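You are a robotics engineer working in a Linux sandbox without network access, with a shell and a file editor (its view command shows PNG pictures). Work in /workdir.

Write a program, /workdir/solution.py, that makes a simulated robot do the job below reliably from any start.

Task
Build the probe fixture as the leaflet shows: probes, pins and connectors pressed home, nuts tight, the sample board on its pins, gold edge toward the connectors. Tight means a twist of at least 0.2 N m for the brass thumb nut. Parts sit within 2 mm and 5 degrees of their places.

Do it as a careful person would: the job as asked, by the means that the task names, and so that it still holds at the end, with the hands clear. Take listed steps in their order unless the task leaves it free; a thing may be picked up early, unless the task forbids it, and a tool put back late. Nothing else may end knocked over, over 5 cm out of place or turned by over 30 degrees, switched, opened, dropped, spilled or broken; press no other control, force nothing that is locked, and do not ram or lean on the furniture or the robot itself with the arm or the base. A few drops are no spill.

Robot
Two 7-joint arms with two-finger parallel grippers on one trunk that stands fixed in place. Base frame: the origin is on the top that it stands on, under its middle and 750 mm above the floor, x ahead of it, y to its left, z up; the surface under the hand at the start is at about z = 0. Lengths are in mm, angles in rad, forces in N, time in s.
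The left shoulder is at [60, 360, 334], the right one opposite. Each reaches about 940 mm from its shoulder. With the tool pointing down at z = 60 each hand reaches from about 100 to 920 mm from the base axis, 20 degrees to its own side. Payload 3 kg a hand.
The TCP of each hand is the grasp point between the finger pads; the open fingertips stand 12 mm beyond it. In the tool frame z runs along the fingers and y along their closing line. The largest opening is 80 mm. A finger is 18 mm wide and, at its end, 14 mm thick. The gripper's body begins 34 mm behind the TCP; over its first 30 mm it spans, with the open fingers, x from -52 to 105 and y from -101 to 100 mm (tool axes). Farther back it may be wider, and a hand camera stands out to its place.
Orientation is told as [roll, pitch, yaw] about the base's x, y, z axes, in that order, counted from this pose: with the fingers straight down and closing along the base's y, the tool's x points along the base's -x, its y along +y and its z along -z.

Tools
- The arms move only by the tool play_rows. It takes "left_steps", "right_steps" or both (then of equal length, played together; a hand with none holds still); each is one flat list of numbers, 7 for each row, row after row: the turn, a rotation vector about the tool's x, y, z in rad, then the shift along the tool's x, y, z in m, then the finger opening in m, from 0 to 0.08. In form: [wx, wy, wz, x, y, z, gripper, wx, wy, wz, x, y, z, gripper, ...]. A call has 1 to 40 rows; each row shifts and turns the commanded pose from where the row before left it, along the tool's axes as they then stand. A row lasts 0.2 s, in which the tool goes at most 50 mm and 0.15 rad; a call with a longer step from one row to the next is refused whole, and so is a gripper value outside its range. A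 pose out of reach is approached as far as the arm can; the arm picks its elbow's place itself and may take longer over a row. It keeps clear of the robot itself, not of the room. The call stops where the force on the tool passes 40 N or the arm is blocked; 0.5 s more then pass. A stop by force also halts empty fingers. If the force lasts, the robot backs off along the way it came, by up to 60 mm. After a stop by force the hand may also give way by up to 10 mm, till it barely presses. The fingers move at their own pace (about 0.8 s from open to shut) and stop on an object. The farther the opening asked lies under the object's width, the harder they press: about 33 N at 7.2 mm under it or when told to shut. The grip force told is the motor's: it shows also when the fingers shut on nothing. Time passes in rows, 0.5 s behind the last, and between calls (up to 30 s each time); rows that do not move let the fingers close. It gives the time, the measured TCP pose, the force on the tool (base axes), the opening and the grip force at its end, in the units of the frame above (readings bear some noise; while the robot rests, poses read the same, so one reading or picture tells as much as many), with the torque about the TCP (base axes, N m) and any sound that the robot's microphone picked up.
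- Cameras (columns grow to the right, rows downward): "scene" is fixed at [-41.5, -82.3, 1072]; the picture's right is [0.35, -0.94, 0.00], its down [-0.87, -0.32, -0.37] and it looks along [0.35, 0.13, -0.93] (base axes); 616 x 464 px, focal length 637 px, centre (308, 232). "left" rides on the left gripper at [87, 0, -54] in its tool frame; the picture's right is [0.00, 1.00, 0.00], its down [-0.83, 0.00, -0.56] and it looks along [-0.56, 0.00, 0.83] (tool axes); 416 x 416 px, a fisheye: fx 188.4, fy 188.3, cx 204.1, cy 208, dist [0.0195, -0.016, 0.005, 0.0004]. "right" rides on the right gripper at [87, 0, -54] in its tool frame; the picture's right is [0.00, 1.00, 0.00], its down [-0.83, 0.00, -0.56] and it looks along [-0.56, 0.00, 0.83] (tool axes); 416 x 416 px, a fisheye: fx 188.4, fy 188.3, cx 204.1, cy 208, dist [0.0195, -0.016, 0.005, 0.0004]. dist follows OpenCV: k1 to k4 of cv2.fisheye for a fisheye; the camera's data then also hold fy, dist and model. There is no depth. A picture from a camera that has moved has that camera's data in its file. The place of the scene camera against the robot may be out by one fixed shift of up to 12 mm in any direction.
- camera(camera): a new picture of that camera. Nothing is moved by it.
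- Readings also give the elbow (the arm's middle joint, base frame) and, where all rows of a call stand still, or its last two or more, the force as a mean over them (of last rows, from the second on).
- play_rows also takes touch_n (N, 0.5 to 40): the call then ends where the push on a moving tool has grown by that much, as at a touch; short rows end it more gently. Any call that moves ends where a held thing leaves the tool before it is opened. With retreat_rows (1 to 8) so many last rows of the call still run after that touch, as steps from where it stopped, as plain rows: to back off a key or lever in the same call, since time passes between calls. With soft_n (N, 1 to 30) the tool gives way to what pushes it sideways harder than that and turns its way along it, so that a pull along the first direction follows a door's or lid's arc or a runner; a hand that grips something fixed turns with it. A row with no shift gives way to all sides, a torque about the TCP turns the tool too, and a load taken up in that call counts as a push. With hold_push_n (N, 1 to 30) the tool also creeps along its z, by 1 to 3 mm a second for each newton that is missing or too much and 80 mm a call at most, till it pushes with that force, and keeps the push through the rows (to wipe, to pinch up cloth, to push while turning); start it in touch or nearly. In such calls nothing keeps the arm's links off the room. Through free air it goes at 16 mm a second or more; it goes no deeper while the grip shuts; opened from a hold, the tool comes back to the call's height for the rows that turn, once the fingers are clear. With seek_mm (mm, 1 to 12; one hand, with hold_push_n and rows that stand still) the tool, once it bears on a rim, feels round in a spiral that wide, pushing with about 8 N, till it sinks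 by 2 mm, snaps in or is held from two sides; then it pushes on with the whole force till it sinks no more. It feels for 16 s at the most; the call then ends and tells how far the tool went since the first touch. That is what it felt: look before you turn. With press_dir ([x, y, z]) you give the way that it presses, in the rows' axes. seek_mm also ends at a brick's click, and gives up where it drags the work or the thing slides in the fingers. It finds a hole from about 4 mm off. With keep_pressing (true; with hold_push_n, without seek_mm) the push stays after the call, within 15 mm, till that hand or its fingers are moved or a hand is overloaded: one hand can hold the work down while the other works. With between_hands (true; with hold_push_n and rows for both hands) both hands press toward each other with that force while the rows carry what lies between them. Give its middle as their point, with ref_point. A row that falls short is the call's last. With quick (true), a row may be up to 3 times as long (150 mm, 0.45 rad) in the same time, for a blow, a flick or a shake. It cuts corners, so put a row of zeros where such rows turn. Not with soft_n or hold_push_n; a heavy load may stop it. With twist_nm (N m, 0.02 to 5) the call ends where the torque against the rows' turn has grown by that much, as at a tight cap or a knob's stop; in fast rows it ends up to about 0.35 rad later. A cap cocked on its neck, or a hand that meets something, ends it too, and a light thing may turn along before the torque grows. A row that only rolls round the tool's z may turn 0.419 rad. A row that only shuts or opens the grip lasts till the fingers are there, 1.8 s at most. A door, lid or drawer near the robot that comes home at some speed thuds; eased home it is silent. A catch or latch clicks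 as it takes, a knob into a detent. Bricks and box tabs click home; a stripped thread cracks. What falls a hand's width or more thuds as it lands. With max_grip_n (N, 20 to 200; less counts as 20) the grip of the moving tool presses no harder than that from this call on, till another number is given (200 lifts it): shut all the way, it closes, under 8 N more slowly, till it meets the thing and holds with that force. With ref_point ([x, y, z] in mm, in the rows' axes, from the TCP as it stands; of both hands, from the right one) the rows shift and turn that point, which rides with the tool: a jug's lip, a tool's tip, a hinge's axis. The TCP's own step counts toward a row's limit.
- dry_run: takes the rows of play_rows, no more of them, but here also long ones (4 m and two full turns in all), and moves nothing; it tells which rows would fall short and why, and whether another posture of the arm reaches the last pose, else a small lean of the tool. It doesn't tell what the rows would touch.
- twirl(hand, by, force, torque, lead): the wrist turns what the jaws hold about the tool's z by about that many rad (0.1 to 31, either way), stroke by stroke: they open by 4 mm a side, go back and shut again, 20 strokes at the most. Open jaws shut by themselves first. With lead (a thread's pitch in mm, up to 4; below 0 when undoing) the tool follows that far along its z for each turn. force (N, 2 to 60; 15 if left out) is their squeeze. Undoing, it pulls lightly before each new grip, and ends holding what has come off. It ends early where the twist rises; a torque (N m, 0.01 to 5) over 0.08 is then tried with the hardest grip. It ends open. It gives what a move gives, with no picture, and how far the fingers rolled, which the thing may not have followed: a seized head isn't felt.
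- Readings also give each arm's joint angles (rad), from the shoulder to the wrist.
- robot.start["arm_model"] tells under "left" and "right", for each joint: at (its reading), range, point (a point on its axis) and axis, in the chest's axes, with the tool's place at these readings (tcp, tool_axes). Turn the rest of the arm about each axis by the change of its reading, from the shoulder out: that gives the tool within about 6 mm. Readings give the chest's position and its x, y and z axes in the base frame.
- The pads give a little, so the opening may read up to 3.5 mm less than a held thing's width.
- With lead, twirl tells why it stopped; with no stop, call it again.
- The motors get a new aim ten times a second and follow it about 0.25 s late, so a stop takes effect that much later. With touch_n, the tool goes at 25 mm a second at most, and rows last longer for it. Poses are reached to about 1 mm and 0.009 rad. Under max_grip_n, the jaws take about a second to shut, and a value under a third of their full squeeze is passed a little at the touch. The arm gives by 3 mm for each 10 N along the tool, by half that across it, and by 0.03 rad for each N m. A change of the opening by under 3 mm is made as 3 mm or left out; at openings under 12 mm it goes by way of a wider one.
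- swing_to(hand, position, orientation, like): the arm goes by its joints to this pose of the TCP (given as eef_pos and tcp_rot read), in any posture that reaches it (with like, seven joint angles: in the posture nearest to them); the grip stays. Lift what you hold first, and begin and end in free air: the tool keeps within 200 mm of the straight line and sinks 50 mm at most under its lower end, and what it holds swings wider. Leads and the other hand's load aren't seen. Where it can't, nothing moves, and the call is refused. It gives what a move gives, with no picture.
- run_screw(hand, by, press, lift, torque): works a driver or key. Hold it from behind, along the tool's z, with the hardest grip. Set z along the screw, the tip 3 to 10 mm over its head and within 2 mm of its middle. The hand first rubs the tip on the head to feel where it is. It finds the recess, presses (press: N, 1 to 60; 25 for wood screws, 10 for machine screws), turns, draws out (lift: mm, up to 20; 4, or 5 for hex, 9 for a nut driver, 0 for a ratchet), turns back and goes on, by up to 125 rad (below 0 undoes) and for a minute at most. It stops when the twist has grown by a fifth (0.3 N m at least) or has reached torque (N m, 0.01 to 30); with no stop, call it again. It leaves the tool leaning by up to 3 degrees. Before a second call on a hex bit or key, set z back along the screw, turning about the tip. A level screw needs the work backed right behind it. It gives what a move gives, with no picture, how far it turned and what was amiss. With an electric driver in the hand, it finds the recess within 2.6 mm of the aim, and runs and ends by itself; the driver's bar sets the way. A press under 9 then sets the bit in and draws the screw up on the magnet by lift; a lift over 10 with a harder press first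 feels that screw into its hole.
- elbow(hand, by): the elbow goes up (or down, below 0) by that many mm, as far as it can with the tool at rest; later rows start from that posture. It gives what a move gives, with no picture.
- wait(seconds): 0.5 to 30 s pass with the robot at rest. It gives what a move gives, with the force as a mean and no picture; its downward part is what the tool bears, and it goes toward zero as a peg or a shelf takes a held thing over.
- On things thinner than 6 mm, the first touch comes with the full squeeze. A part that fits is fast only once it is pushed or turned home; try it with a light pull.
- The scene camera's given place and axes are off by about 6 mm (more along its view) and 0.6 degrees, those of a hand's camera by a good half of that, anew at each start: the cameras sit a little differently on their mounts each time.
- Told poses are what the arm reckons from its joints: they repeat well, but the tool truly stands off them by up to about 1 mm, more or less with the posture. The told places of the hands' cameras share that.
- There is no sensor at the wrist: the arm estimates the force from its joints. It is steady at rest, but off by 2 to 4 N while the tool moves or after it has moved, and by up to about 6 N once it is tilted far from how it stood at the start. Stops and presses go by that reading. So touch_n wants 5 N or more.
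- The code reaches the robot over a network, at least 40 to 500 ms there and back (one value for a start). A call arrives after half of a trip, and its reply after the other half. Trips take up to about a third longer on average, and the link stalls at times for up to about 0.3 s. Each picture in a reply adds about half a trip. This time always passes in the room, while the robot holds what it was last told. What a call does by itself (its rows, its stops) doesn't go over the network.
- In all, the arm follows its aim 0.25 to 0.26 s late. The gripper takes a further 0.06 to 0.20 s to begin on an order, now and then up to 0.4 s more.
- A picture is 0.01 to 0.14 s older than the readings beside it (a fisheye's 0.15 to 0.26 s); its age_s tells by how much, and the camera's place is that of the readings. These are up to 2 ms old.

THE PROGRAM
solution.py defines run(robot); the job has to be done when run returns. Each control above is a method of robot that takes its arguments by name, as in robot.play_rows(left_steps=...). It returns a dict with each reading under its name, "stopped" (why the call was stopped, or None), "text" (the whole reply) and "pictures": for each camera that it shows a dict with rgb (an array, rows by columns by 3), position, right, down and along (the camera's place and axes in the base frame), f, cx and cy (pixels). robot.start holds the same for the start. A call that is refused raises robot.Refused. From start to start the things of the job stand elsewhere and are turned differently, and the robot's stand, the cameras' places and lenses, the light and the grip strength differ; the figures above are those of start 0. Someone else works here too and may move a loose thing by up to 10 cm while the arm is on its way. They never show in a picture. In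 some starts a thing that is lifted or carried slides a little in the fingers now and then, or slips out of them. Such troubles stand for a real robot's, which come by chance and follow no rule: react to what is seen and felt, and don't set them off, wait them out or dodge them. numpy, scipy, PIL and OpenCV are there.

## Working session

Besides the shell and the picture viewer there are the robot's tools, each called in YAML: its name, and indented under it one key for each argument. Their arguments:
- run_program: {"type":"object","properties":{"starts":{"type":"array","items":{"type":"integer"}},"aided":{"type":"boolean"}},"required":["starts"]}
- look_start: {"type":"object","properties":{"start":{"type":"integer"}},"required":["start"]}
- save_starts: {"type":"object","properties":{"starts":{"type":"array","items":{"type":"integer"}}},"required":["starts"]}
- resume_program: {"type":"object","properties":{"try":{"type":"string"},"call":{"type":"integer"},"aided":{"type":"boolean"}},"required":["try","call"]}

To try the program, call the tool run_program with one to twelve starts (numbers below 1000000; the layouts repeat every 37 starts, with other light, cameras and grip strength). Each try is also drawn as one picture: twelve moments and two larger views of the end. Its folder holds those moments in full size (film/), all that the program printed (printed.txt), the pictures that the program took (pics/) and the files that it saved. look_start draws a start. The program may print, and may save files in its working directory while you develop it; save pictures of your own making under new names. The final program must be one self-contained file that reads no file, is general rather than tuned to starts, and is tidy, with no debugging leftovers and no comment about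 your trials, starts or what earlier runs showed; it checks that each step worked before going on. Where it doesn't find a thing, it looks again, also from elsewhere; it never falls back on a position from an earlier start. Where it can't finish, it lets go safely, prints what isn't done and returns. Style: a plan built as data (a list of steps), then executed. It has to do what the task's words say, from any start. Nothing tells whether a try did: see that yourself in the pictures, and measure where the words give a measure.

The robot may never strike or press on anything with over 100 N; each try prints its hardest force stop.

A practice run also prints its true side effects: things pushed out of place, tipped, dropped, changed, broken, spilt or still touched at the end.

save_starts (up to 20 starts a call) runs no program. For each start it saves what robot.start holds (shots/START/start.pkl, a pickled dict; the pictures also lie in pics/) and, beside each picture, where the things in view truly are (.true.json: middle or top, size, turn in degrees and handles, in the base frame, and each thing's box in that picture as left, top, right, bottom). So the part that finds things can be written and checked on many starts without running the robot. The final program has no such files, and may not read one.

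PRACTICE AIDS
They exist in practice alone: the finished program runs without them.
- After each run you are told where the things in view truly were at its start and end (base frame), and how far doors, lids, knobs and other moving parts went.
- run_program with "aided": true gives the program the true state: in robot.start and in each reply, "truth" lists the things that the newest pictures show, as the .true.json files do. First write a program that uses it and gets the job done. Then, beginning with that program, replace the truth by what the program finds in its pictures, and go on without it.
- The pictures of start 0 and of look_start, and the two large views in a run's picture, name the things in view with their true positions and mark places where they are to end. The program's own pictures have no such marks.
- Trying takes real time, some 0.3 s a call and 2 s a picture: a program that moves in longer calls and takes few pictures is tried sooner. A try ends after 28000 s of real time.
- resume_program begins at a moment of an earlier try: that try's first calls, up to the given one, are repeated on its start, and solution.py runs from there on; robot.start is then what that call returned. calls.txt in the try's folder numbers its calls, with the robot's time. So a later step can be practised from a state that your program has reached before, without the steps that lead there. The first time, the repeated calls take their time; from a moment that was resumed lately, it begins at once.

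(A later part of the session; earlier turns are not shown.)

```bash
cd /workdir/w; cat src/85_job.py src/90_plan.py; cat hook.py; cat build.py
```

```text
# ---------------------------------------------------------------- the skills

THREAD_PITCH, STROKE = 1.5, 3.2
PECKS = 0, 0.9, -0.9, 1.8, -1.8


class Job(Bench):
    """What the robot does with the parts. Each skill checks its result and raises Mishap if it is amiss."""

    def creep(self, arm, target, step=10):
        """Goes on to the target till something is touched twice. Tells how far it stays short, and what was heard."""
        heard = ""
        for _ in range(2):
            touched, text = arm.go(target, step=step, touch_n=6)
            heard += text
            if not touched or length(arm.pose.p - target.p) < 2:
                break
        return length(arm.pose.p - target.p) * touched, heard

    def grasp(self, arm, thing, grip, play, giver=None):
        """Checks the thing's place from close by, goes in and shuts the fingers on it."""
        tool = thing.pose @ grip.pose
        back = -55 * tool.R[:, 2]
        arm.opening = grip.width + play
        self.travel(arm, tool + back, [tool], alone=not giver)
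        view, others = arm.look(), self.known(but=thing)
        if giver:
            others = [Thing(hand(round(giver.gap), round(giver.gap)), giver.pose)]
        doubt = [0.01, 0.01, 0.01, 1.5, 1.5, 1.5] if giver else [0.01, 0.01, 0.1, 3, 3, 0.5]
        thing.pose = fit(thing.shape, thing.pose, [view], doubt, others)
        if not giver and match(thing, [view], others) < 0.45 * min(thing.score, 0.5):
            thing.score = 0
            raise Mishap(f"the {thing.kind.name} isn't where it was")
        target = thing.pose @ grip.pose
        arm.go(target + back * 0.6)
        short, _ = self.creep(arm, target)
        if short < 4:
            arm.shut()
        if short >= 4 or not (2 if grip.cost is None else grip.width - 3.5) < arm.gap < grip.width + 2.5:
            arm.shunned.append(tool)
            arm.open(grip.width + play)
            arm.go(arm.aim + back, step=15)
            thing.score *= bool(giver)
            raise Mishap(f"the fingers didn't get hold of the {thing.kind.name}")
        off = target.inverse()(arm.pose.p) * [1, 0, 1]
        arm.held, arm.grip = thing, grip._replace(pose=grip.pose @ Pose(p=off), width=min(grip.width, round(arm.gap) + 2))

    def check_hold(self, arm, view):
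        """Fits the held part to a new view, since it may have slid or turned between the pads."""
        thing, tool, tried = arm.held, arm.pose, []
        views, fingers = [view.bare], [Thing(hand(arm.grip.width + 1, arm.grip.width + 1), tool)]
        for slide, swing in product((0, 3, 6, 9, -3, -6), [0] if thing.kind.round else (0, 0.12, -0.12, 0.25, -0.25)):
            moved = bool(slide or swing)
            doubt = [0, 0, 0, 0.2, 0.3] if thing.kind.round else [2e-4 * thing.shape.radius, 0.03, 0.01, 1, 0.4]
            pose = thing.pose.turned(swing * tool.R[:, 1], tool.p) + -slide * Z
            for _ in range(1 + (thing.kind.name in LARGE)):
                pose = fit(thing.shape, pose, views, [*doubt, 0.3 + moved], fingers, tool.R, tool.p)
            tried.append((match(replace(thing, pose=pose), views, fingers) - 0.05 * moved, pose))
        score, pose = max(tried, key=lambda trial: trial[0])
        if score > 0.15:
            thing.pose, arm.grip = pose, arm.grip._replace(pose=pose.inverse() @ tool)

    def release(self, arm):
        arm.open(max(arm.gap + 7, 18))
        arm.go(arm.aim + 50 * Z, step=20)

    def hand_over(self, way):
        giver, taker, thing = way.pick.arm, way.place.arm, way.thing
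        self.travel(giver, way.tool)
        self.check_hold(giver, giver.look())
        thing.pose = thing.pose @ way.twin
        giver.grip = giver.grip._replace(pose=way.twin.inverse() @ giver.grip.pose)
        self.grasp(taker, thing, way.place.grip, 10, giver)
        giver.open(giver.gap + 7)
        giver.go(giver.aim + -70 * giver.aim.R[:, 2], step=15)
        return taker

    def set_down(self, arm):
        """Lays the held part on a free spot of the table."""
        thing, grip, options = arm.held, arm.grip, []
        taken = np.vstack([self.bulky, *[other.pose(other.shape.cloud[::4]) for other in self.known(but=thing)]])
        spots = np.array(list(product(spread(130, 440, 25), spread(-420, 520, 25))))
        room = np.array([length(taken[:, :2] - spot).min() for spot in spots]) - thing.shape.radius
        merit = np.minimum(room, 70) - 0.04 * length(spots - arm.pose.p[:2]) - 0.1 * np.abs(spots[:, 1])
        level = thing.pose.turned(-tilt_of(-arm.pose.R[:, 2]), thing.middle)
        level = min((level, thing.pose), key=lambda pose: thing.shape.middle @ pose.R[2] + pose.p[2] - thing.shape.lowest(pose))
        for i in best_apart(merit - merit.min(), spots, 60, 6):
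            poses = [Pose(spin.R @ level.R, [*spots[i], 0] - spin.R @ level.R @ thing.shape.middle) for spin in spins(12)]
            poses = [pose + -min(pose(thing.shape.cloud)[:, 2].min(), hand(20, 20).lowest(pose @ grip.pose) - 1) * Z for pose in poses]
            for hold in holds([arm], grip, poses, self.surroundings(poses[0].p, thing), (7,)):
                options.append((hold.cost - 0.2 * merit[i], hold.pose @ grip.pose))
        for _, tool in sorted(options, key=lambda option: option[0]):
            if self.try_travel(arm, tool + 50 * Z, [tool]):
                self.creep(arm, tool + -2 * Z, step=3)
                self.release(arm)
                thing.score = 0
                return
        raise Unfinished(f"there is no free spot for the {thing.kind.name}")

    def choose(self, things, seat):
        """The cheapest way to bring one of the things to the seat. Easy ways are sought first."""
        at_seat = self.surroundings(seat.p + 20 * Z)
        for bound in (3, 6, 11, 20, 2 * TOO_HARD):
            way = Way(bound, None, None)
            for thing in things:
                other = best_way(self.arms, thing, seat, self.surroundings(thing.middle, thing), at_seat, way.cost)
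                way = other if other.thing else way
            if way.thing:
                return way
        raise Unfinished(f"the fingers find no room around the {things[0].kind.name}")

    def fetch(self, step):
        """Takes a part of the step's kind in a grip that suits its seat. Tells which arm has it, if one has."""
        seat = self.base.pose @ step.seat
        if all(thing.seat for thing in self.known(step.part)):
            self.hunt(KINDS[step.part], (self.known("tray") + [self.base])[0].middle)
        loose = [thing for thing in self.known(step.part) if not thing.seat]
        in_the_way = [thing for thing in loose if (abs(self.base.pose.inverse()(thing.middle)) < BASE.halves[0] * [1, 1, 9]).all()]
        way = self.choose(in_the_way or loose, seat)
        arm, way.thing.pose = way.pick.arm, way.pick.pose
        self.grasp(arm, way.thing, way.pick.grip, way.pick.play)
        arm.go(arm.aim + 30 * Z, step=10)
        if not way.place:
            self.set_down(arm)
            raise Mishap(f"the {step.part} was laid where it can be gripped better")
        return self.hand_over(way) if way.tool else arm

    def lower(self, arm, step, home, seek):
        """Feels the held part down till the tool is at home. Tells whether it went there."""
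        def touch(shift):
            top = home + shift + (step.entry + 3) * Z
            arm.play([arm.aim + max(0, top.p[2] - arm.aim.p[2]) * Z, top, top], step=8)
            heard = arm.go(home + shift + (step.rest - 1.5) * Z, step=step.pace, touch_n=6)[1]
            return arm.pose.p[2] - home.p[2], heard

        slack, heights = np.clip((step.entry - step.rest) / 3, 1.8, 5), {}
        across = unit(np.cross(home.R[:, 1], Z))
        for peck in PECKS if step.snaps else [0]:
            heights[peck], heard = touch(peck * across)
            if not step.snaps or heights[peck] < max(step.entry + 0.8, *heights.values()) - 1.1:
                break
        else:
            _, heard = touch(min(heights, key=lambda peck: heights[peck] + 0.3 * abs(peck)) * across)
        if step.snaps:
            heard += arm.press(step.push)
            return "snap" in heard or "snap" in arm.press(step.push, seek_mm=seek)
        if heights[0] > step.rest + slack / 2:
            arm.press(step.push, seek_mm=seek)
        if arm.pose.p[2] - home.p[2] > step.rest + slack or length((arm.pose.p - home.p)[:2]) > seek + 2:
            return False
        return not step.rest or self.catch_thread(arm)

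    def catch_thread(self, arm):
        """Gives the held nut its first turn. Tells whether it then withstands a light pull."""
        self.stroke(arm, self.free_turn(arm, arm.held.pose, arm.grip))
        return arm.go(arm.aim + 5 * Z, step=1, touch_n=6)[0]

    def insert(self, arm, step):
        """Brings the held part over its seat and puts it on. Tells whether it went home."""
        thing, seat = arm.held, self.base.pose @ step.seat
        twins = [seat @ twin for twin in thing.kind.twins]
        if step.rest:
            twins = sorted(twins, key=lambda pose: -self.free_turn(arm, pose, arm.grip))[:6]
        options = holds([arm], arm.grip, twins, self.surroundings(seat.p + 20 * Z), (7,))
        if not options:
            return False
        seat = self.base.pose.inverse() @ options[0].pose

        def over(height):
            return self.base.pose @ (seat + height * Z) @ arm.grip.pose

        def hidden(tool):
            """The share of the base that the part hides from the camera."""
            inward = arm.grip.pose @ tool.inverse()
            return np.isfinite(thing.shape.entries(arm.grip.pose(MOUNT.p), (inward @ self.base.pose)(BASE.core))).any(1).mean()

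        def align():
            view = arm.look()
            self.check_hold(arm, view)
            if hidden(arm.pose) < 0.6:
                self.check_base(view)

        high = CARRY - over(0).p[2]
        lookouts = [(over(high) + aside * self.base.pose.R[:, 1], abs(aside) / 50) for aside in (0, 90, -90, 130, -130)]
        lookout, _ = min(lookouts, key=lambda option: option[1] + arm.strain(option[0]) + 10 * hidden(option[0]))
        self.travel(arm, lookout, [over(high), over(0)])
        align()
        if length(over(high).p - arm.aim.p) > 15:
            arm.go(over(high))
        for seek in (3, 4, 6):
            arm.go(over(step.entry + 9), step=30)
            align()
            if self.lower(arm, step, over(0), seek):
                thing.seat = seat + step.rest * Z
                return True
            arm.go(arm.aim + (over(step.entry + 5).p - arm.aim.p)[2] * Z, step=8)
        return False

    def check_seat(self, arm, thing):
        """Checks in a picture, and if that leaves a doubt in two more, that the part sits where it should."""
        views = [arm.look()]
        for _ in range(3):
            self.check_base(views[-1], thing)
            seen = [replace(thing, pose=fit(thing.shape, thing.pose + rise * Z, views, [0.01, 0.01, 0.02, 0.5, 0.5, 2],
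                                            self.known(but=thing))) for rise in (0, 3.5, 7)]
            score, off = max((match(one, views, self.known(but=thing)), length(one.middle - thing.middle)) for one in seen)
            if score > 0.2 and off < 2:
                return
            views += self.look_at(thing.middle, views)
        thing.score, thing.seat = 0, None
        raise Mishap(f"the {thing.kind.name} doesn't sit on its seat")

    def mount(self, step):
        """Puts a part of the step's kind on its seat, unless one is there. Tells which it is."""
        for thing in self.known(step.part):
            if thing.seat and length((thing.seat.p - step.seat.p)[:2]) < 1:
                return thing
        arm = next((arm for arm in self.arms if arm.held), None) or self.fetch(step)
        thing = arm.held
        if not self.insert(arm, step):
            self.set_down(arm)
            raise Mishap(f"the {step.part} didn't go home")
        self.release(arm)
        self.check_seat(arm, thing)
        return thing

    def free_turn(self, arm, pose, grip):
        """How far the arm can turn a nut clockwise from this pose on, in this grip."""
        leaflets = Surroundings(pose.p, self.known("leaflet"), self.bulky)
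        for angle in np.arange(0, STROKE + 0.1, 0.2):
            tool = pose.turned(-angle * Z, pose.p) @ grip.pose
            if arm.strain(tool) + leaflets.cramp(hand(25, 35), tool) > 3:
                return max(0, angle - 0.2)
        return STROKE

    def stroke(self, arm, angle, lead=THREAD_PITCH, pace=ROLL - 0.005, **options):
        """Turns the tool clockwise about the nut, sinking with the thread. Tells whether the twist stopped it."""
        start, axis = arm.aim, (arm.aim @ arm.grip.pose.inverse()).p
        turns = np.linspace(0, angle, int(abs(angle) / pace) + 2)[1:]
        poses = [start.turned(-a * Z, axis) + -a * lead / (2 * np.pi) * Z for a in turns]
        return arm.play([*poses, poses[-1]], **options)[0]

    def screw_on(self, step):
        """Puts a nut on its stud and runs it down, stroke by stroke, till the twist shows that it is tight."""
        nut, options = self.mount(step), []
        for arm, spin, grip in product(self.arms, nut.kind.twins, nut.kind.grips[:1]):
            tool = Pose(spin.R, nut.pose.p) @ grip.pose
            angle = self.free_turn(arm, Pose(spin.R, nut.pose.p), grip)
            twist = arm.bearing(tool)[2] - angle / 2
            options.append((abs(twist) / 3 - angle + length(arm.aim.p - tool.p) / 1000, arm, grip, tool.R, angle))
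        _, arm, grip, R, angle = min(options, key=lambda option: option[0])
        if angle < 0.6:
            raise Unfinished("the hand has no room to turn the nut")

        def start():
            return Pose(R, nut.pose(grip.pose.p))

        def take_hold():
            """Opens the fingers, turns them back and shuts them anew. Tells whether the nut is between them."""
            arm.opening = 35
            back = np.linspace(arm.bearing(start())[1] - arm.bearing(arm.aim)[1], 0, 9)
            arm.play([arm.aim, *[start().turned(-a * Z, nut.pose.p) for a in back[:: 1 if back[0] > 0.4 else 8]], start()])
            arm.shut()
            return abs(arm.gap - grip.width) < 2.5

        arm.opening = 35
        self.travel(arm, start() + 30 * Z, [start()])
        self.check_base(arm.look())
        arm.grip, tight, turned = grip, False, 0
        reached = self.creep(arm, start())[0] < 3
        while reached and not tight and turned < 70 and take_hold():
            stopped = self.stroke(arm, angle, THREAD_PITCH * (nut.seat.p[2] > step.seat.p[2]), twist_nm=0.3)
            done = arm.bearing(start())[1] - arm.bearing(arm.pose)[1]
            turned += max(done, 0.5)
            nut.seat = Pose(p=np.maximum(step.seat.p, nut.seat.p - done * THREAD_PITCH / (2 * np.pi) * Z))
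            self.move_base(self.base.pose)
            if (stopped or turned > 42) and take_hold():
                tight = self.stroke(arm, 0.6, 0, pace=0.1, twist_nm=0.23)
        if tight:
            self.stroke(arm, 0.3, 0, pace=0.1)
            nut.seat = step.seat
        self.release(arm)
        self.check_seat(arm, nut)
        if not tight:
            raise Mishap("the nut doesn't get tight")

    def do(self, step):
        for _ in range(12):
            try:
                if self.things:
                    self.find_lost()
                return step.skill(self, step) if step.part else step.skill(self)
            except Mishap as mishap:
                print(f"{step.name}: {mishap}.")
        raise Unfinished("it failed again and again")

    def clear_away(self):
        """Lays down whatever is still held and takes both hands away."""
        for arm in self.arms:
            try:
                if arm.held:
                    self.set_down(arm)
                self.park(arm)
            except (Mishap, Unfinished) as trouble:
                print(f"While clearing away: {trouble}.")


# ---------------------------------------------------------------- the plan

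# seat: where the part's foot ends, in the base's frame; entry: how far above that it first meets the fixture;
# push: the force to seat it (N); snaps: whether it must be heard to go home; rest: how high it stays till it is
# turned; pace: the length of a row while it feels its way down.
Step = namedtuple("Step", "name skill part seat entry push snaps rest pace", defaults=(None, None, 0, 0, False, 0, 4))


def mount(part, x, y, level, skill=Job.mount, **how):
    return Step(f"the {part} at ({x}, {y})", skill, part, Pose(p=(x, y, level)), **how)


PLAN = [
    Step("finding the parts", Job.survey),
    *[mount(f"{colour} probe", x, y, 36, entry=10, push=18, snaps=True, pace=2)
      for colour, places in SOCKETS.items() for x, y in places],
    *[mount("pin", x, y, 36, entry=10, push=26, snaps=True, pace=2) for x, y in BUSHINGS],
    mount("grey connector", -45, -66, 37, entry=10.5, push=26, snaps=True, pace=2),
    mount("green connector", 45, -66, 37, entry=10.5, push=26, snaps=True, pace=2),
    *[mount("spacer", x, y, 35, entry=44, push=8) for x, y in STUDS],
    mount("plate", 0, 20, 64, entry=30, push=10),
    *[mount("nut", x, y, 69, Job.screw_on, entry=10, push=6, rest=7.5, pace=1) for x, y in STUDS],
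    mount("board", 0, 20, 83, entry=11, push=6, pace=2),
]


def run(robot):
    job, left = Job(robot), list(PLAN)
    try:
        while left:
            job.do(left[0])
            left.pop(0)
    except (Unfinished, robot.Refused) as reason:
        print(f"Stopped, because {reason}. Not done: {'; '.join(step.name for step in left)}.")
    job.clear_away()
    if not left:
        print("The fixture is built.")
# ================= development hook (not part of the final program)
import pickle as _pk, time as _tm, sys as _sys, os as _os, traceback as _tb
_LOG=open('log.txt','w'); _ST={'n':0,'truth':None,'clock':0,'shots':0,'cpu':_tm.process_time()}
RESUME=None
def log(*a): print(*a,file=_LOG,flush=True)
def _f(v,k=1): return '('+','.join(f'{x:.{k}f}' for x in v)+')'
def _d(t,po=None):
    po=po or t.pose; sh=t.shape; c=po((sh.cloud.min(0)+sh.cloud.max(0))/2)
    return f"{_f(c)} t{np.degrees(np.arccos(np.clip(po.R[2,2],-1,1))):.1f} y{np.degrees(po.yaw):.1f}"
_NM={'fixture base':'base','white spacer':'spacer','guide plate':'plate','green sample board':'board','locating pin':'pin','brass thumb nut':'nut'}
def _tr(t):
    T=[u for u in _ST['truth'] or [] if t.kind and _NM.get(u['name'],u['name'])==t.kind.name]
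    if not T: return ''
    u=min(T,key=lambda u:length(np.array(u['centre'])-t.middle))
    return f" TRUE {_f(u['centre'],0)} t{u['tilt']} y{u['yaw']:.0f}"
class _Proxy:
    def __init__(s,robot): s._r=robot; s.start=robot.start; s.Refused=robot.Refused
    def __getattr__(s,name):
        f=getattr(s._r,name)
        def call(**kw):
            cpu=_tm.process_time()-_ST['cpu']
            try: r=f(**kw)
            except s.Refused as e: log('  REFUSED',name,e); raise
            _ST['cpu']=_tm.process_time(); _ST['n']+=1; _ST['clock']=r.get('clock',_ST['clock'])
            head=f"  #{_ST['n']} {_ST['clock']:.0f}s"+(f" cpu{cpu:.0f}" if cpu>1.5 else '')
            if name=='camera': _ST['truth']=r.get('truth'); log(head,'camera',kw['camera'],'shot',_ST['shots'])
            elif name=='dry_run':
                if 'fall short' in r['text']: log(head,'dry',r['text'][:300].replace('\n',' '))
            else:
                side='left' if 'left_steps' in kw or kw.get('hand')=='left' else 'right'; g=lambda k:r[side+'_'+k]
                opts={k:v for k,v in kw.items() if not k.endswith('_steps') and k!='press_dir'}
                extra=[l for l in r['text'].split('\n') if 'heard' in l or 'reach' in l or 'since' in l]
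                log(head,side[0],name if name!='play_rows' else f"{len(kw[side+'_steps'])//7}r",opts or '',_f(g('eef_pos')),_f(g('tcp_rot'),2),'F',_f(g('wrist_force'),0),f"Mz{g('moment')[2]:.2f} o{g('opening')} g{g('grip_force'):.0f} q7 {g('joint angles')[6]:.2f} q3 {g('joint angles')[2]:.2f}",('STOP '+r['stopped'][:60]) if r['stopped'] else '',*[e[:200] for e in extra])
            return r
        return call
def _wrap(cls,name,before=None,after=None):
    old=getattr(cls,name)
    def new(self,*a,**k):
        if before: before(self,*a,**k)
        r=old(self,*a,**k)
        if after: after(self,r,*a,**k)
        return r
    setattr(cls,name,new)
def _shot(arm,r):
    _os.makedirs('shots',exist_ok=True); job=_ST['job']
    _pk.dump(dict(side=arm.side,pic=r[0],pose=(r[1].R,r[1].p),gap=r[2],truth=_ST['truth'],n=_ST['n'],state=_state(job,False)),open(f"shots/{_ST['shots']}.pkl",'wb')); _ST['shots']+=1
_wrap(Arm,'shoot',after=_shot)
_P=lambda p:None if p is None else (p.R,p.p)
_U=lambda p:None if p is None else Pose(*p)
def _state(job,bulky=True):
    return dict(things=[(t.kind.name,_P(t.pose),t.stance and tuple(t.stance),t.score,_P(t.seat)) for t in job.things],bulky=job.bulky if bulky else None,
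      arms=[dict(aim=_P(a.aim),pose=_P(a.pose),gap=a.gap,opening=a.opening,mount=_P(a.mount),white=a.white,held=job.things.index(a.held) if a.held else None,grip=a.grip and (_P(a.grip.pose),*a.grip[1:]),shunned=[_P(p) for p in a.shunned],shoulder=a.shoulder) for a in job.arms],n=_ST['n'])
def _restore(job,S):
    job.things=[Thing(LEAFLET_STAND if n=='leaflet' else KINDS[n].shape,_U(p),KINDS[n],st and Stance(*st),sc,_U(se)) for n,p,st,sc,se in S['things']]
    if S['bulky'] is not None: job.bulky=S['bulky']
    for a,d in zip(job.arms,S['arms']):
        a.aim,a.pose,a.gap,a.opening,a.mount,a.white=_U(d['aim']),_U(d['pose']),d['gap'],d['opening'],_U(d['mount']),d['white']
        a.joints=[0]*7; a.held=None if d['held'] is None else job.things[d['held']]; a.grip=d['grip'] and Grip(_U(d['grip'][0]),*d['grip'][1:]); a.shunned=[_U(p) for p in d['shunned']]
def _do(job,step):
    _ST['job']=job; k=_ALL.index(step); _os.makedirs('states',exist_ok=True); _pk.dump(_state(job),open(f'states/{k}.pkl','wb'))
    log(f"== STEP {k} {step.name} after call {_ST['n']} at {_ST['clock']:.0f}s")
_ALL=list(PLAN)
_wrap(Job,'do',before=_do)
def _hd(h):
    tool=h.pose@h.grip.pose; tilt,yaw,tw=h.arm.bearing(tool)
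    return f"{h.arm.side[0]} c{h.cost:.1f} g{h.grip.cost or 0:.1f}{'SNATCH' if h.grip.cost is None else ''} w{h.grip.width} t{np.degrees(length(tilt)):.0f} z{tool.p[2]:.0f} play{h.play}"
_wrap(Job,'choose',after=lambda job,w,*a:log(f"WAY {w.cost:.1f} {w.thing.kind.name} {_d(w.thing)} | {_hd(w.pick)} | {_hd(w.place) if w.place else 'RELAY'} {'HANDOVER' if w.tool else ''}"))
_wrap(Job,'note',after=lambda job,r,t:log(f"NOTE {t.kind.name} {t.score:.2f} {_d(t)}{_tr(t)}"))
_wrap(Job,'check_hold',after=lambda job,r,arm,view:log(f"HOLD {_d(arm.held)}{_tr(arm.held)} tcp in part {_f(arm.grip.pose.p)} lean {_f(np.degrees(tilt_of(-arm.grip.pose.R[:,2]))[:2])} best {_ST.get('best',0):.2f}") or _ST.update(best=0))
for _n in ('hunt','set_down','hand_over','look_closer'): _wrap(Job,_n,before=lambda job,*a,_n=_n,**k:log('DO',_n))
_match=match
def match(thing,views,others=()):
    s=_match(thing,views,others); fr=_sys._getframe(1); who=fr.f_code.co_name
    if who in('<genexpr>','<listcomp>'): who=fr.f_back.f_code.co_name
    if who=='check_hold': _ST['best']=max(_ST.get('best',0),s)
    elif who!='settle': log(f"   {who}: {thing.kind.name if thing.kind else ''} {s:.2f} {_d(thing)}{_tr(thing)}")
    return s
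_mi=Mishap.__init__
def _mishap(self,*a): log('MISHAP',*a); _mi(self,*a)
Mishap.__init__=_mishap
_run=run
def run(robot):
    global PLAN
    robot=_Proxy(robot)
    if RESUME:
        S=_pk.load(open(f'/workdir/runs/{RESUME[0]}/states/{RESUME[1]}.pkl','rb')); PLAN=_ALL[RESUME[1]:RESUME[2]]; _ST['n']=S['n']
        robot.start={**_pk.load(open('/workdir/shots/0/start.pkl','rb')),**robot.start}
        _wrap(Job,'__init__',after=lambda job,r,*a:_restore(job,S))
    try: _run(robot)
    except Exception: log(_tb.format_exc()); raise
    log(f"END at {_ST['clock']:.0f}s, {_ST['n']} calls, {_ST['shots']} shots, cpu {_tm.process_time():.0f}")
"""build.py [final]: src/*.py -> /workdir/w/sol.py (library) ; and /workdir/solution.py with 'dev' or 'final'"""
import glob,sys
text=''.join(open(f).read() for f in sorted(glob.glob('/workdir/w/src/*.py'))).rstrip()+'\n'
open('/workdir/w/sol.py','w').write(text)
if len(sys.argv)>1:
    if sys.argv[1]=='dev': text+='\n\n'+open('/workdir/w/hook.py').read()
    if len(sys.argv)>2: text+='\n\n'+open(sys.argv[2]).read()
    open('/workdir/solution.py','w').write(text)
```

```bash
cd /workdir; cat w/extra.py | head -60; cat w/ed.py; cat w/lg.py; ls runs | tail -30; free -m
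```

```text
def run(robot):
    robot=_Proxy(robot); job=Job(robot); _ST['job']=job
    for a in job.arms: job.park(a,340)
    R,L=job.arms
    for arm,spots in ((R,[(150,-80),(150,10),(150,100),(150,190),(150,270)]),(L,[(150,60),(150,-60),(150,-200)])):
        for i,(x,y) in enumerate(spots):
            out=unit(np.array([x,y,0])-arm.shoulder*[1,1,0]); side=np.cross(Z,out); az=np.arctan2(out[1],out[0])
            t=Pose(tool_axes(az-arm.sign*np.pi/4+(0.8 if i%2 else -0.5)),(x,y,40)); arm.opening=0
            job.travel(arm,t); arm.go(t+-32*Z,step=3,touch_n=6); z=arm.pose.p[2]; t=Pose(t.R,(x,y,z))
            for lam in (0,0.3,0.6,0,0.3,0.6):
                arm.go(t+4*Z,step=4); arm.go(t+-0.5*Z,step=1,touch_n=6); p0=arm.pose; a0=arm.aim
                d=-6*(Z+lam*out); rows=arm.rows([a0+d,a0+d,a0+d],1,0.1); r=robot.play_rows(**arm.steps(rows)); arm.read(r); arm.aim=a0+d
                F=np.array(r[arm.side+'_wrist_force']); m=arm.pose.p-p0.p; w=turn_of(arm.pose.R@p0.R.T)
                print(arm.side,'reach %.0f lam %.1f  Fz %.1f Fout %.1f Fside %.1f  out %.2f side %.2f dz %.2f  rot side %.3f out %.3f'%(length((t.p-arm.shoulder)[:2]),lam,F[2],F@out,F@side,m@out,m@side,m[2],w@side,w@out),np.round(arm.joints,2),r['stopped'] or '')
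            arm.go(t+30*Z)
def sub(f,a,b):
    f='/workdir/w/src/'+f if '/' not in f else f
    s=open(f).read(); assert s.count(a)==1,(f,a,s.count(a)); open(f,'w').write(s.replace(a,b))
"""lg.py run from_step [to_step] [-s]: compact log"""
import sys,re,glob
f=glob.glob(f'/workdir/runs/{sys.argv[1]}')[0]+'/log.txt'; short='-s' in sys.argv; A=[a for a in sys.argv[2:] if a!='-s']
a=int(A[0]); b=int(A[1]) if len(A)>1 else a; on=False
for l in open(f):
    m=re.match(r'== STEP (\d+)',l)
    if m: on=a<=int(m[1])<=b
    if not on: continue
    l=l.rstrip()
    if short and l.startswith('  #') and not any(k in l for k in('seek','dry','camera','limit')): continue
    if short and 'check_base' in l: continue
    l=re.sub(r'STOP stopped in row \d+ \(\w+ hand\): the force on the tool changed.*?(?= the |$)','TOUCH',l)
    l=re.sub(r'STOP stopped in row \d+ \(\w+ hand\): ','STOP ',l); l=re.sub(r'the \w+ tool went since the first touch','went',l)
    l=re.sub(r"[{}']",'',l).replace('hold_push_n','push').replace('it sank and bears again, or is','sank').replace('-0.00','0').replace('0.00','0').replace('camera ','')
    l=re.sub(r' q3 \S+','',l) if '-q' not in sys.argv and 'swing' not in l else l
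    print(l[:220])
017_start0
017_start1
017_start24
017_start26
017_start9
018_start1
018_start11
018_start2
018_start4
019_start0
019_start1
019_start24
019_start3
020_start0
021_start0
022_start0
023_start0
024_start10
024_start12
024_start2
024_start20
024_start24
024_start26
024_start3
024_start5
024_start6
024_start7
024_start8
024_start9
025_start0
               total        used        free      shared  buff/cache   available
Mem:            3984         355        3518          13         338        3629
Swap:              0           0           0
```

```bash
cd /workdir/w; cat t24.py; echo ------; cat t50.py; echo ------; cat dv.py; echo -----; cat ins.py; echo ----; cat nuts.py
```

```text
from dv import *
import time,os,types
np.set_printoptions(precision=0,suppress=True,linewidth=200)
def fake():
    st=pickle.load(open('/workdir/shots/0/start.pkl','rb')); return types.SimpleNamespace(start=st)
def world(run):
    job=Job(fake()); f=f'/workdir/w/world_{run}.pkl'
    if os.path.exists(f):
        L,job.bulky=pickle.load(open(f,'rb'))
        for n,R,p,s in L: job.things.append(Thing(LEAFLET_STAND if n=='leaflet' else KINDS[n].shape,Pose(R,p),KINDS[n],None,s))
        return job
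    t0=time.process_time()
    S=shots(run); M=calib(run); V=views_of(S,[0,1,2,3,4,5,10,11,12,13,14],M); job.look_closer=lambda t,v:job.note(t)
    job.bulky=find_bulky(V,(90,620,-700,800)); job.locate([KINDS[n] for n in LARGE],V,TABLE,[17])
    V+=views_of(S,[8,9],M); tray=job.known('tray')[0]
    job.locate([k for k in KINDS.values() if k.name not in LARGE],V,np.clip(around(tray.middle,260),(70,70,-700,-700),(540,540,700,700)),[5])
    print(run,f'{time.process_time()-t0:.0f}s',' '.join(f'{t.kind.name[:4]}{t.score*100:.0f}' for t in job.things),'missing',[k.name for k in KINDS.values() if job.missing(k)])
    pickle.dump(([(t.kind.name,t.pose.R,t.pose.p,t.score) for t in job.things],job.bulky),open(f,'wb')); return job
def hd(h):
    tool=h.pose@h.grip.pose; tilt,yaw,tw=h.arm.bearing(tool)
    return f"{h.arm.side[0]} c{h.cost:.1f} g{h.grip.cost or 0:.1f}{'SNATCH' if h.grip.cost is None else ''} w{h.grip.width} t{np.degrees(length(tilt)):.0f} z{tool.p[2]:.0f}"
if __name__=='__main__':
  for run in [f'013_start{a}' for a in sys.argv[1:]]:
    job=world(run); out=[]; t00=time.process_time()
    for step in PLAN:
        if step.skill is not Job.mount: continue
        t0=time.process_time(); seat=job.base.pose@step.seat
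        way=job.choose([t for t in job.known(step.part) if not t.seat],seat)
        dt=time.process_time()-t0
        if not way.thing: print('  ',step.part,'NONE'); continue
        out.append(f'{way.pick.arm.side[0]}{way.cost:.0f}')
        if way.cost>6 or way.tool or dt>4: print('  ',step.part,f'{way.cost:.1f} {dt:.1f}s',descr(way.thing.shape,way.thing.pose),'|',hd(way.pick),'|',hd(way.place) if way.place else 'RELAY','|',(np.degrees(way.pick.arm.bearing(way.tool)[0]),np.degrees([way.pick.arm.bearing(way.tool)[1]])) if way.tool else '')
        way.thing.seat=step.seat; job.move_base(job.base.pose)
    print(run,' '.join(out),f'{time.process_time()-t00:.0f}s',flush=True)
------
"""t50.py run: replay the small-part survey offline"""
from dv import *
import resource,time,types,re,os
run=sys.argv[1]; log=open(f'/workdir/runs/{run}/log.txt').read().split('== STEP')[1]
# shots before the first small note
head=log.split('NOTE red probe')[0] if 'NOTE red probe' in log else log
n=max(int(k) for k in re.findall(r'shot (\d+)',head))+1
S=[load(run,k) for k in range(n)]; last=pickle.load(open(f'/workdir/runs/{run}/shots/{n-1}.pkl','rb'))
views=[]
for k in range(n):
    s=pickle.load(open(f'/workdir/runs/{run}/shots/{k}.pkl','rb')); d=last['state']['arms'][s['side']=='left']; tool=Pose(*s['pose'])
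    v=View(s['pic'],tool@Pose(*d['mount']),d['white']); v.cover(hand(s['gap'],s['gap']),tool,grow=0.5); views.append(v)
T={}
for s in S:
    for t in s.truth or []: T[(t['name'],tuple(t['centre']))]=t
b=Bench.__new__(Bench); b.things=[t for t in S[-1].things if t.kind.name in LARGE]; b.arms=[]
b.bulky=find_bulky(views[:11],(90,620,-700,800))
def show(t,tag):
    c=t.pose((t.shape.cloud.min(0)+t.shape.cloud.max(0))/2); U=[u for u in T.values() if NAMES.get(u['name'],u['name'])==t.kind.name]
    u=min(U,key=lambda u:length(c-u['centre'])) if U else None; off=length(c-u['centre']) if u else -1
    if tag or off>3 or t.score<0.36 or '-v' in sys.argv: print('  ',tag,t.kind.name,'%.2f'%t.score,descr(t.shape,t.pose),'off %.0f'%off,u and (u['tilt'],u['yaw']))
b.look_closer=lambda t,v:show(t,'CLOSER')
t0=time.process_time(); tray=b.known('tray')[0]
b.locate([k for k in KINDS.values() if k.name not in LARGE],views,np.clip(around(tray.middle,260),(70,70,-700,-700),(540,540,700,700)),[5])
for t in b.things:
    if t.kind.name not in LARGE: show(t,'')
for u in T.values():
    nm=NAMES.get(u['name'],u['name'])
    if nm in KINDS and nm not in LARGE and not any(length(t.middle-u['centre'])<12 for t in b.known(nm)): print('   MISSED',u['name'],u['centre'],u['tilt'],u['yaw'])
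print(run,n,'views cpu %.0f'%(time.process_time()-t0),'mem',resource.getrusage(resource.RUSAGE_SELF).ru_maxrss//1024,'missing',{k.name:b.missing(k) for k in KINDS.values() if b.missing(k)})
------
import sys,glob,pickle; sys.path.insert(0,'/workdir/w')
from sol import *
import sol
def shots(run): return pickle.load(open(glob.glob(f'/workdir/runs/{run}')[0]+'/shots.pkl','rb'))
def toolpose(read,h):
    r=read[h+'_tcp_rot']; return Pose(tool_axes(r[2],r[1],r[0]),read[h+'_eef_pos'])
RUNS=[f'013_start{i}' for i in (1,2,3,6,8,9,12,17,20,24,26,28)]
def overlay(view,items,centre=None,size=60,scale=6,others=(),label=''):
    """upright crop with the traced edges"""
    if centre is None: c=np.array([208,208.]); size=208
    else: c=np.round(view.project(np.array(centre,float)))
    M=np.array([[-scale,0,(c[0]+size)*scale],[0,-scale,(c[1]+size)*scale]],float)
    im=cv2.warpAffine(np.uint8(view.rgb[:,:,::-1]),M,(int(2*size*scale),int(2*size*scale)),flags=cv2.INTER_CUBIC)
    for k,(sh,po) in enumerate(items):
        _,px,n,_=trace(view,sh,po,others)
        for p,nn in zip(px,n):
            t=np.array([-nn[1],nn[0]])*2.0/scale
            a=M@[*(p-t),1]; b=M@[*(p+t),1]
            cv2.line(im,tuple(int(v*8) for v in a),tuple(int(v*8) for v in b),(255,0,255),1,cv2.LINE_AA,3)
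    cv2.putText(im,label,(3,14),0,0.5,(0,255,255),1)
    return im
def montage(ims,cols,out='/workdir/w/m.png'):
    h=max(i.shape[0] for i in ims); w=max(i.shape[1] for i in ims)
    M=np.zeros(((len(ims)+cols-1)//cols*h,cols*w,3),np.uint8)
    for k,i in enumerate(ims):
        r,c=divmod(k,cols); M[r*h:r*h+i.shape[0],c*w:c*w+i.shape[1]]=i
    cv2.imwrite(out,M)

def hand_shape(o):
    f=[block(20,14,-8,12,None,0,s*(o/2+7)) for s in(-1,1)]+[block(20,18,-20,-8,None,0,s*(o/2+14)) for s in(-1,1)]+[block(20,26,-34,-20,None,0,s*(o/2+17)) for s in(-1,1)]
    return Shape(block(44,204,-110,-34),*f,step=50)
NOM=Pose(Rotation.from_matrix(np.array([[0,1,0],[-.8271,0,-.562],[-.562,0,.8271]]).T).as_matrix(),[86.55,0,-53.35])
def mount(e): return NOM.turned(np.array(e[:3]),NOM.p)+np.array(e[3:6])
def pts_of(view,shape,pose):
    P,D,F=shape.outline(pose.inverse()(view.eye.p)[None]); return pose(P[0]),D[0]@pose.R.T,F[0]
def ba(build,x0,sig,windows=(5,4,3,2,1.5,1,1,1),verbose=False,eps=None):
    """build(x)-> list of (view,shape,pose,others); views' eye set by build (copy)"""
    x=np.array(x0,float); sig=np.array(sig,float)
    for w in windows:
        items=build(x); C=[]
        for v,sh,po,oth in items:
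            P,D,F=pts_of(v,sh,po); px=v.project(P); al=v.project(P+D)-px
            k=F&unhidden(v,P,[Thing(sh,po),*oth])&(length(al)>.25*188/length(P-v.eye.p))
            n=unit(al[k])[:,::-1]*[-1,1]
            if k.sum()==0: C.append((k,px[k],n,np.zeros(0),np.zeros(0))); continue
            o,c=edge_offsets(v,px[k],n,w); C.append((k,px[k],n,o,c/(1+(o/(.6*w))**2)/w**2*4))
        J=[]
        for i in range(len(x)):
            d=np.zeros(len(x)); h=min(sig[i]*.3,.2); d[i]=h; col=[]
            if h==0: J.append(np.zeros(sum(len(c[3]) for c in C))); continue
            for (v,sh,po,_),(k,px,n,o,c) in zip(build(x+d),C):
                P=pts_of(v,sh,po)[0]
                col.append(((v.project(P[k])-px)*n).sum(-1)/h*sig[i] if len(P)==len(k) else np.zeros(k.sum()))
            J.append(np.concatenate(col))
        J=np.array(J).T; o=np.concatenate([c[3] for c in C]); W=np.concatenate([c[4] for c in C])
        H=J.T@(J*W[:,None])+np.eye(len(x))
        x=x+sig*np.linalg.solve(H,J.T@(W*o)-(x-x0)/np.where(sig>0,sig,1))
        if verbose: print(w,len(o),np.sqrt((W*o*o).sum()/W.sum()).round(3),np.round(x,3))
    return x,np.sqrt((W*o*o).sum()/W.sum()),np.sqrt(np.diag(np.linalg.inv(H)))*sig
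import copy
def views_of(S,idx,M=NOM):
    out=[]
    for i in idx:
        s=S[i]; T=toolpose(s['read'],s['cam']); v=View(s['pic'],T@M[s['cam']][0],M[s['cam']][1]) if isinstance(M,dict) else View(s['pic'],T@M); v.T=T; v.cam=s['cam']
        v.cover(hand_shape(s['read'][s['cam']+'_opening']),T,grow=1.5 if isinstance(M,dict) else 6); out.append(v)
    return out
def re_eye(v,M,k=1):
    v.lines(0); u=copy.copy(v); u.eye=v.T@M; u.focal=v.focal*np.float32(k); return u
def flat(x,y,z,yaw): return Pose(turn(Z*yaw),[x,y,z])
_cache={}
def calib(run):
    import os
    f=f'/workdir/w/cal_{run}.pkl'
    if os.path.exists(f): return {h:(Pose(*v[:2]),v[2]) for h,v in pickle.load(open(f,'rb')).items()}
    S=shots(run); M={}
    for h in('left','right'):
        P=[s['pic'] for s in S if s['cam']==h and s['read'][h+'_opening']>79.5][:6]
        if P: M[h]=calibrate(P)
    pickle.dump({h:(m.R,m.p,w) for h,(m,w) in M.items()},open(f,'wb')); return M
def truth(run):
    S=shots(run); T={}
    for s in S:
        for t in s['truth'] or []: T[(t['name'],tuple(t['centre']))]=t
    return list(T.values())

NAMES={'fixture base':'base','white spacer':'spacer','guide plate':'plate','green sample board':'board','locating pin':'pin','brass thumb nut':'nut'}
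def descr(sh,po):
    c=po((sh.cloud.min(0)+sh.cloud.max(0))/2)
    return f"({c[0]:.1f},{c[1]:.1f},{c[2]:.1f}) tilt {np.degrees(np.arccos(np.clip(po.R[2,2],-1,1))):.0f} yaw {np.degrees(po.yaw):.0f}"
def load(run,k):
    """a shot of a hooked run: view, state, truth"""
    import types
    s=pickle.load(open(glob.glob(f'/workdir/runs/{run}')[0]+f'/shots/{k}.pkl','rb')); U=lambda p:None if p is None else Pose(*p)
    d=s['state']['arms'][s['side']=='left']; tool=U(s['pose'])
    v=View(s['pic'],tool@U(d['mount']),d['white'] if d['white'] is not None else (190,)*3); v.cover(hand(s['gap'],s['gap']),tool,grow=0.5); v.T=tool
    things=[Thing(LEAFLET_STAND if n=='leaflet' else KINDS[n].shape,U(p),KINDS[n],st and Stance(*st),sc,U(se)) for n,p,st,sc,se in s['state']['things']]
    return types.SimpleNamespace(view=v,tool=tool,things=things,held=None if d['held'] is None else things[d['held']],grip=d['grip'] and Grip(U(d['grip'][0]),*d['grip'][1:]),truth=s['truth'],gap=s['gap'],n=s['n'],side=s['side'],mount=U(d['mount']),pic=s['pic'])
-----
"""ins.py 'RUN*': per snapping insertion: pecks, drift, errors"""
import sys,re,glob,numpy as np
rows=[]
for d in sorted(glob.glob(f'/workdir/runs/{sys.argv[1]}')):
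    L=open(d+'/log.txt').read().split('== STEP ')
    out=[]
    for blk in L[1:]:
        k=int(blk.split()[0])
        if not 1<=k<=10: continue
        lines=blk.split('\n'); seq=''; last=None; first=None; hold=False
        for l in lines:
            if l.startswith('HOLD'): hold=True; seq+='' 
            if l.startswith('MISHAP'): seq+='!'; hold=False
            m=re.match(r"  #\d+ \d+s(?: cpu\d+)? (\w) \d+r (\{.*?\})? ?\((.*?)\) \((.*?)\) F \((.*?)\)",l)
            if not m or not hold: continue
            p=np.array(eval(m[3])); o=m[2] or ''; rot=np.array(eval(m[4]))
            if 'touch_n' in o:
                seq+='.'; last=p; first=p if first is None else first
            elif 'seek' in o: seq+='S' if 'snap' in l else 's'
            elif 'push' in o:
                seq+='P' if 'snap' in l else 'p'
                if 'snap' in l:
                    x=np.array([np.cos(rot[2]),np.sin(rot[2])]); y=np.array([-x[1],x[0]]); dd=(last-first)[:2]
                    if len(seq)>2: seq+=f'[{m[1]}{dd@x:+.1f}]'
        out.append(seq)
    print(d.split('_')[-1].ljust(8),' '.join(s.ljust(6) for s in out))
----
import sys,re,glob,numpy as np
for d in sorted(glob.glob(f'/workdir/runs/{sys.argv[1]}')):
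    for blk in open(d+'/log.txt').read().split('== STEP ')[1:]:
        k=int(blk.split()[0])
        if not 16<=k<=19: continue
        prev=None; tot=0; s=''; q3=0
        for l in blk.split('\n'):
            if l.startswith('MISHAP'): s+=' !'
            if 'check_seat: nut' in l and tot>1 and 'z' not in s[-8:]: s+=' z'+l.split(',')[2].split(')')[0]
            m=re.match(r"  #\d+ \d+s(?: cpu\d+)? (\w) \d+r (\{.*?\})? ?\((.*?)\) \((.*?)\) F \((.*?)\) Mz(\S+) o(\S+) g(\S+) q7 (\S+) q3 (\S+)",l)
            if not m: continue
            yaw=eval(m[4])[2]
            if m[2] and 'twist' in m[2]:
                a=(prev-yaw+0.3)%(2*np.pi)-0.3; tot+=a; q3=max(q3,abs(float(m[10])))
                if 'STOP' in l or '0.23' in m[2]: s+=f" {'c' if '0.23' in m[2] else 'S'}{'' if 'STOP' in l else '-'}({a:.1f},{mz}>{m[6]})@{tot:.0f}"
            prev=yaw; mz=m[6]; g=m[8] if float(m[8])>5 else locals().get('g')
        print(d.split('_')[-1],k,f'g{g} q3 {q3:.1f}',s[:230])
```

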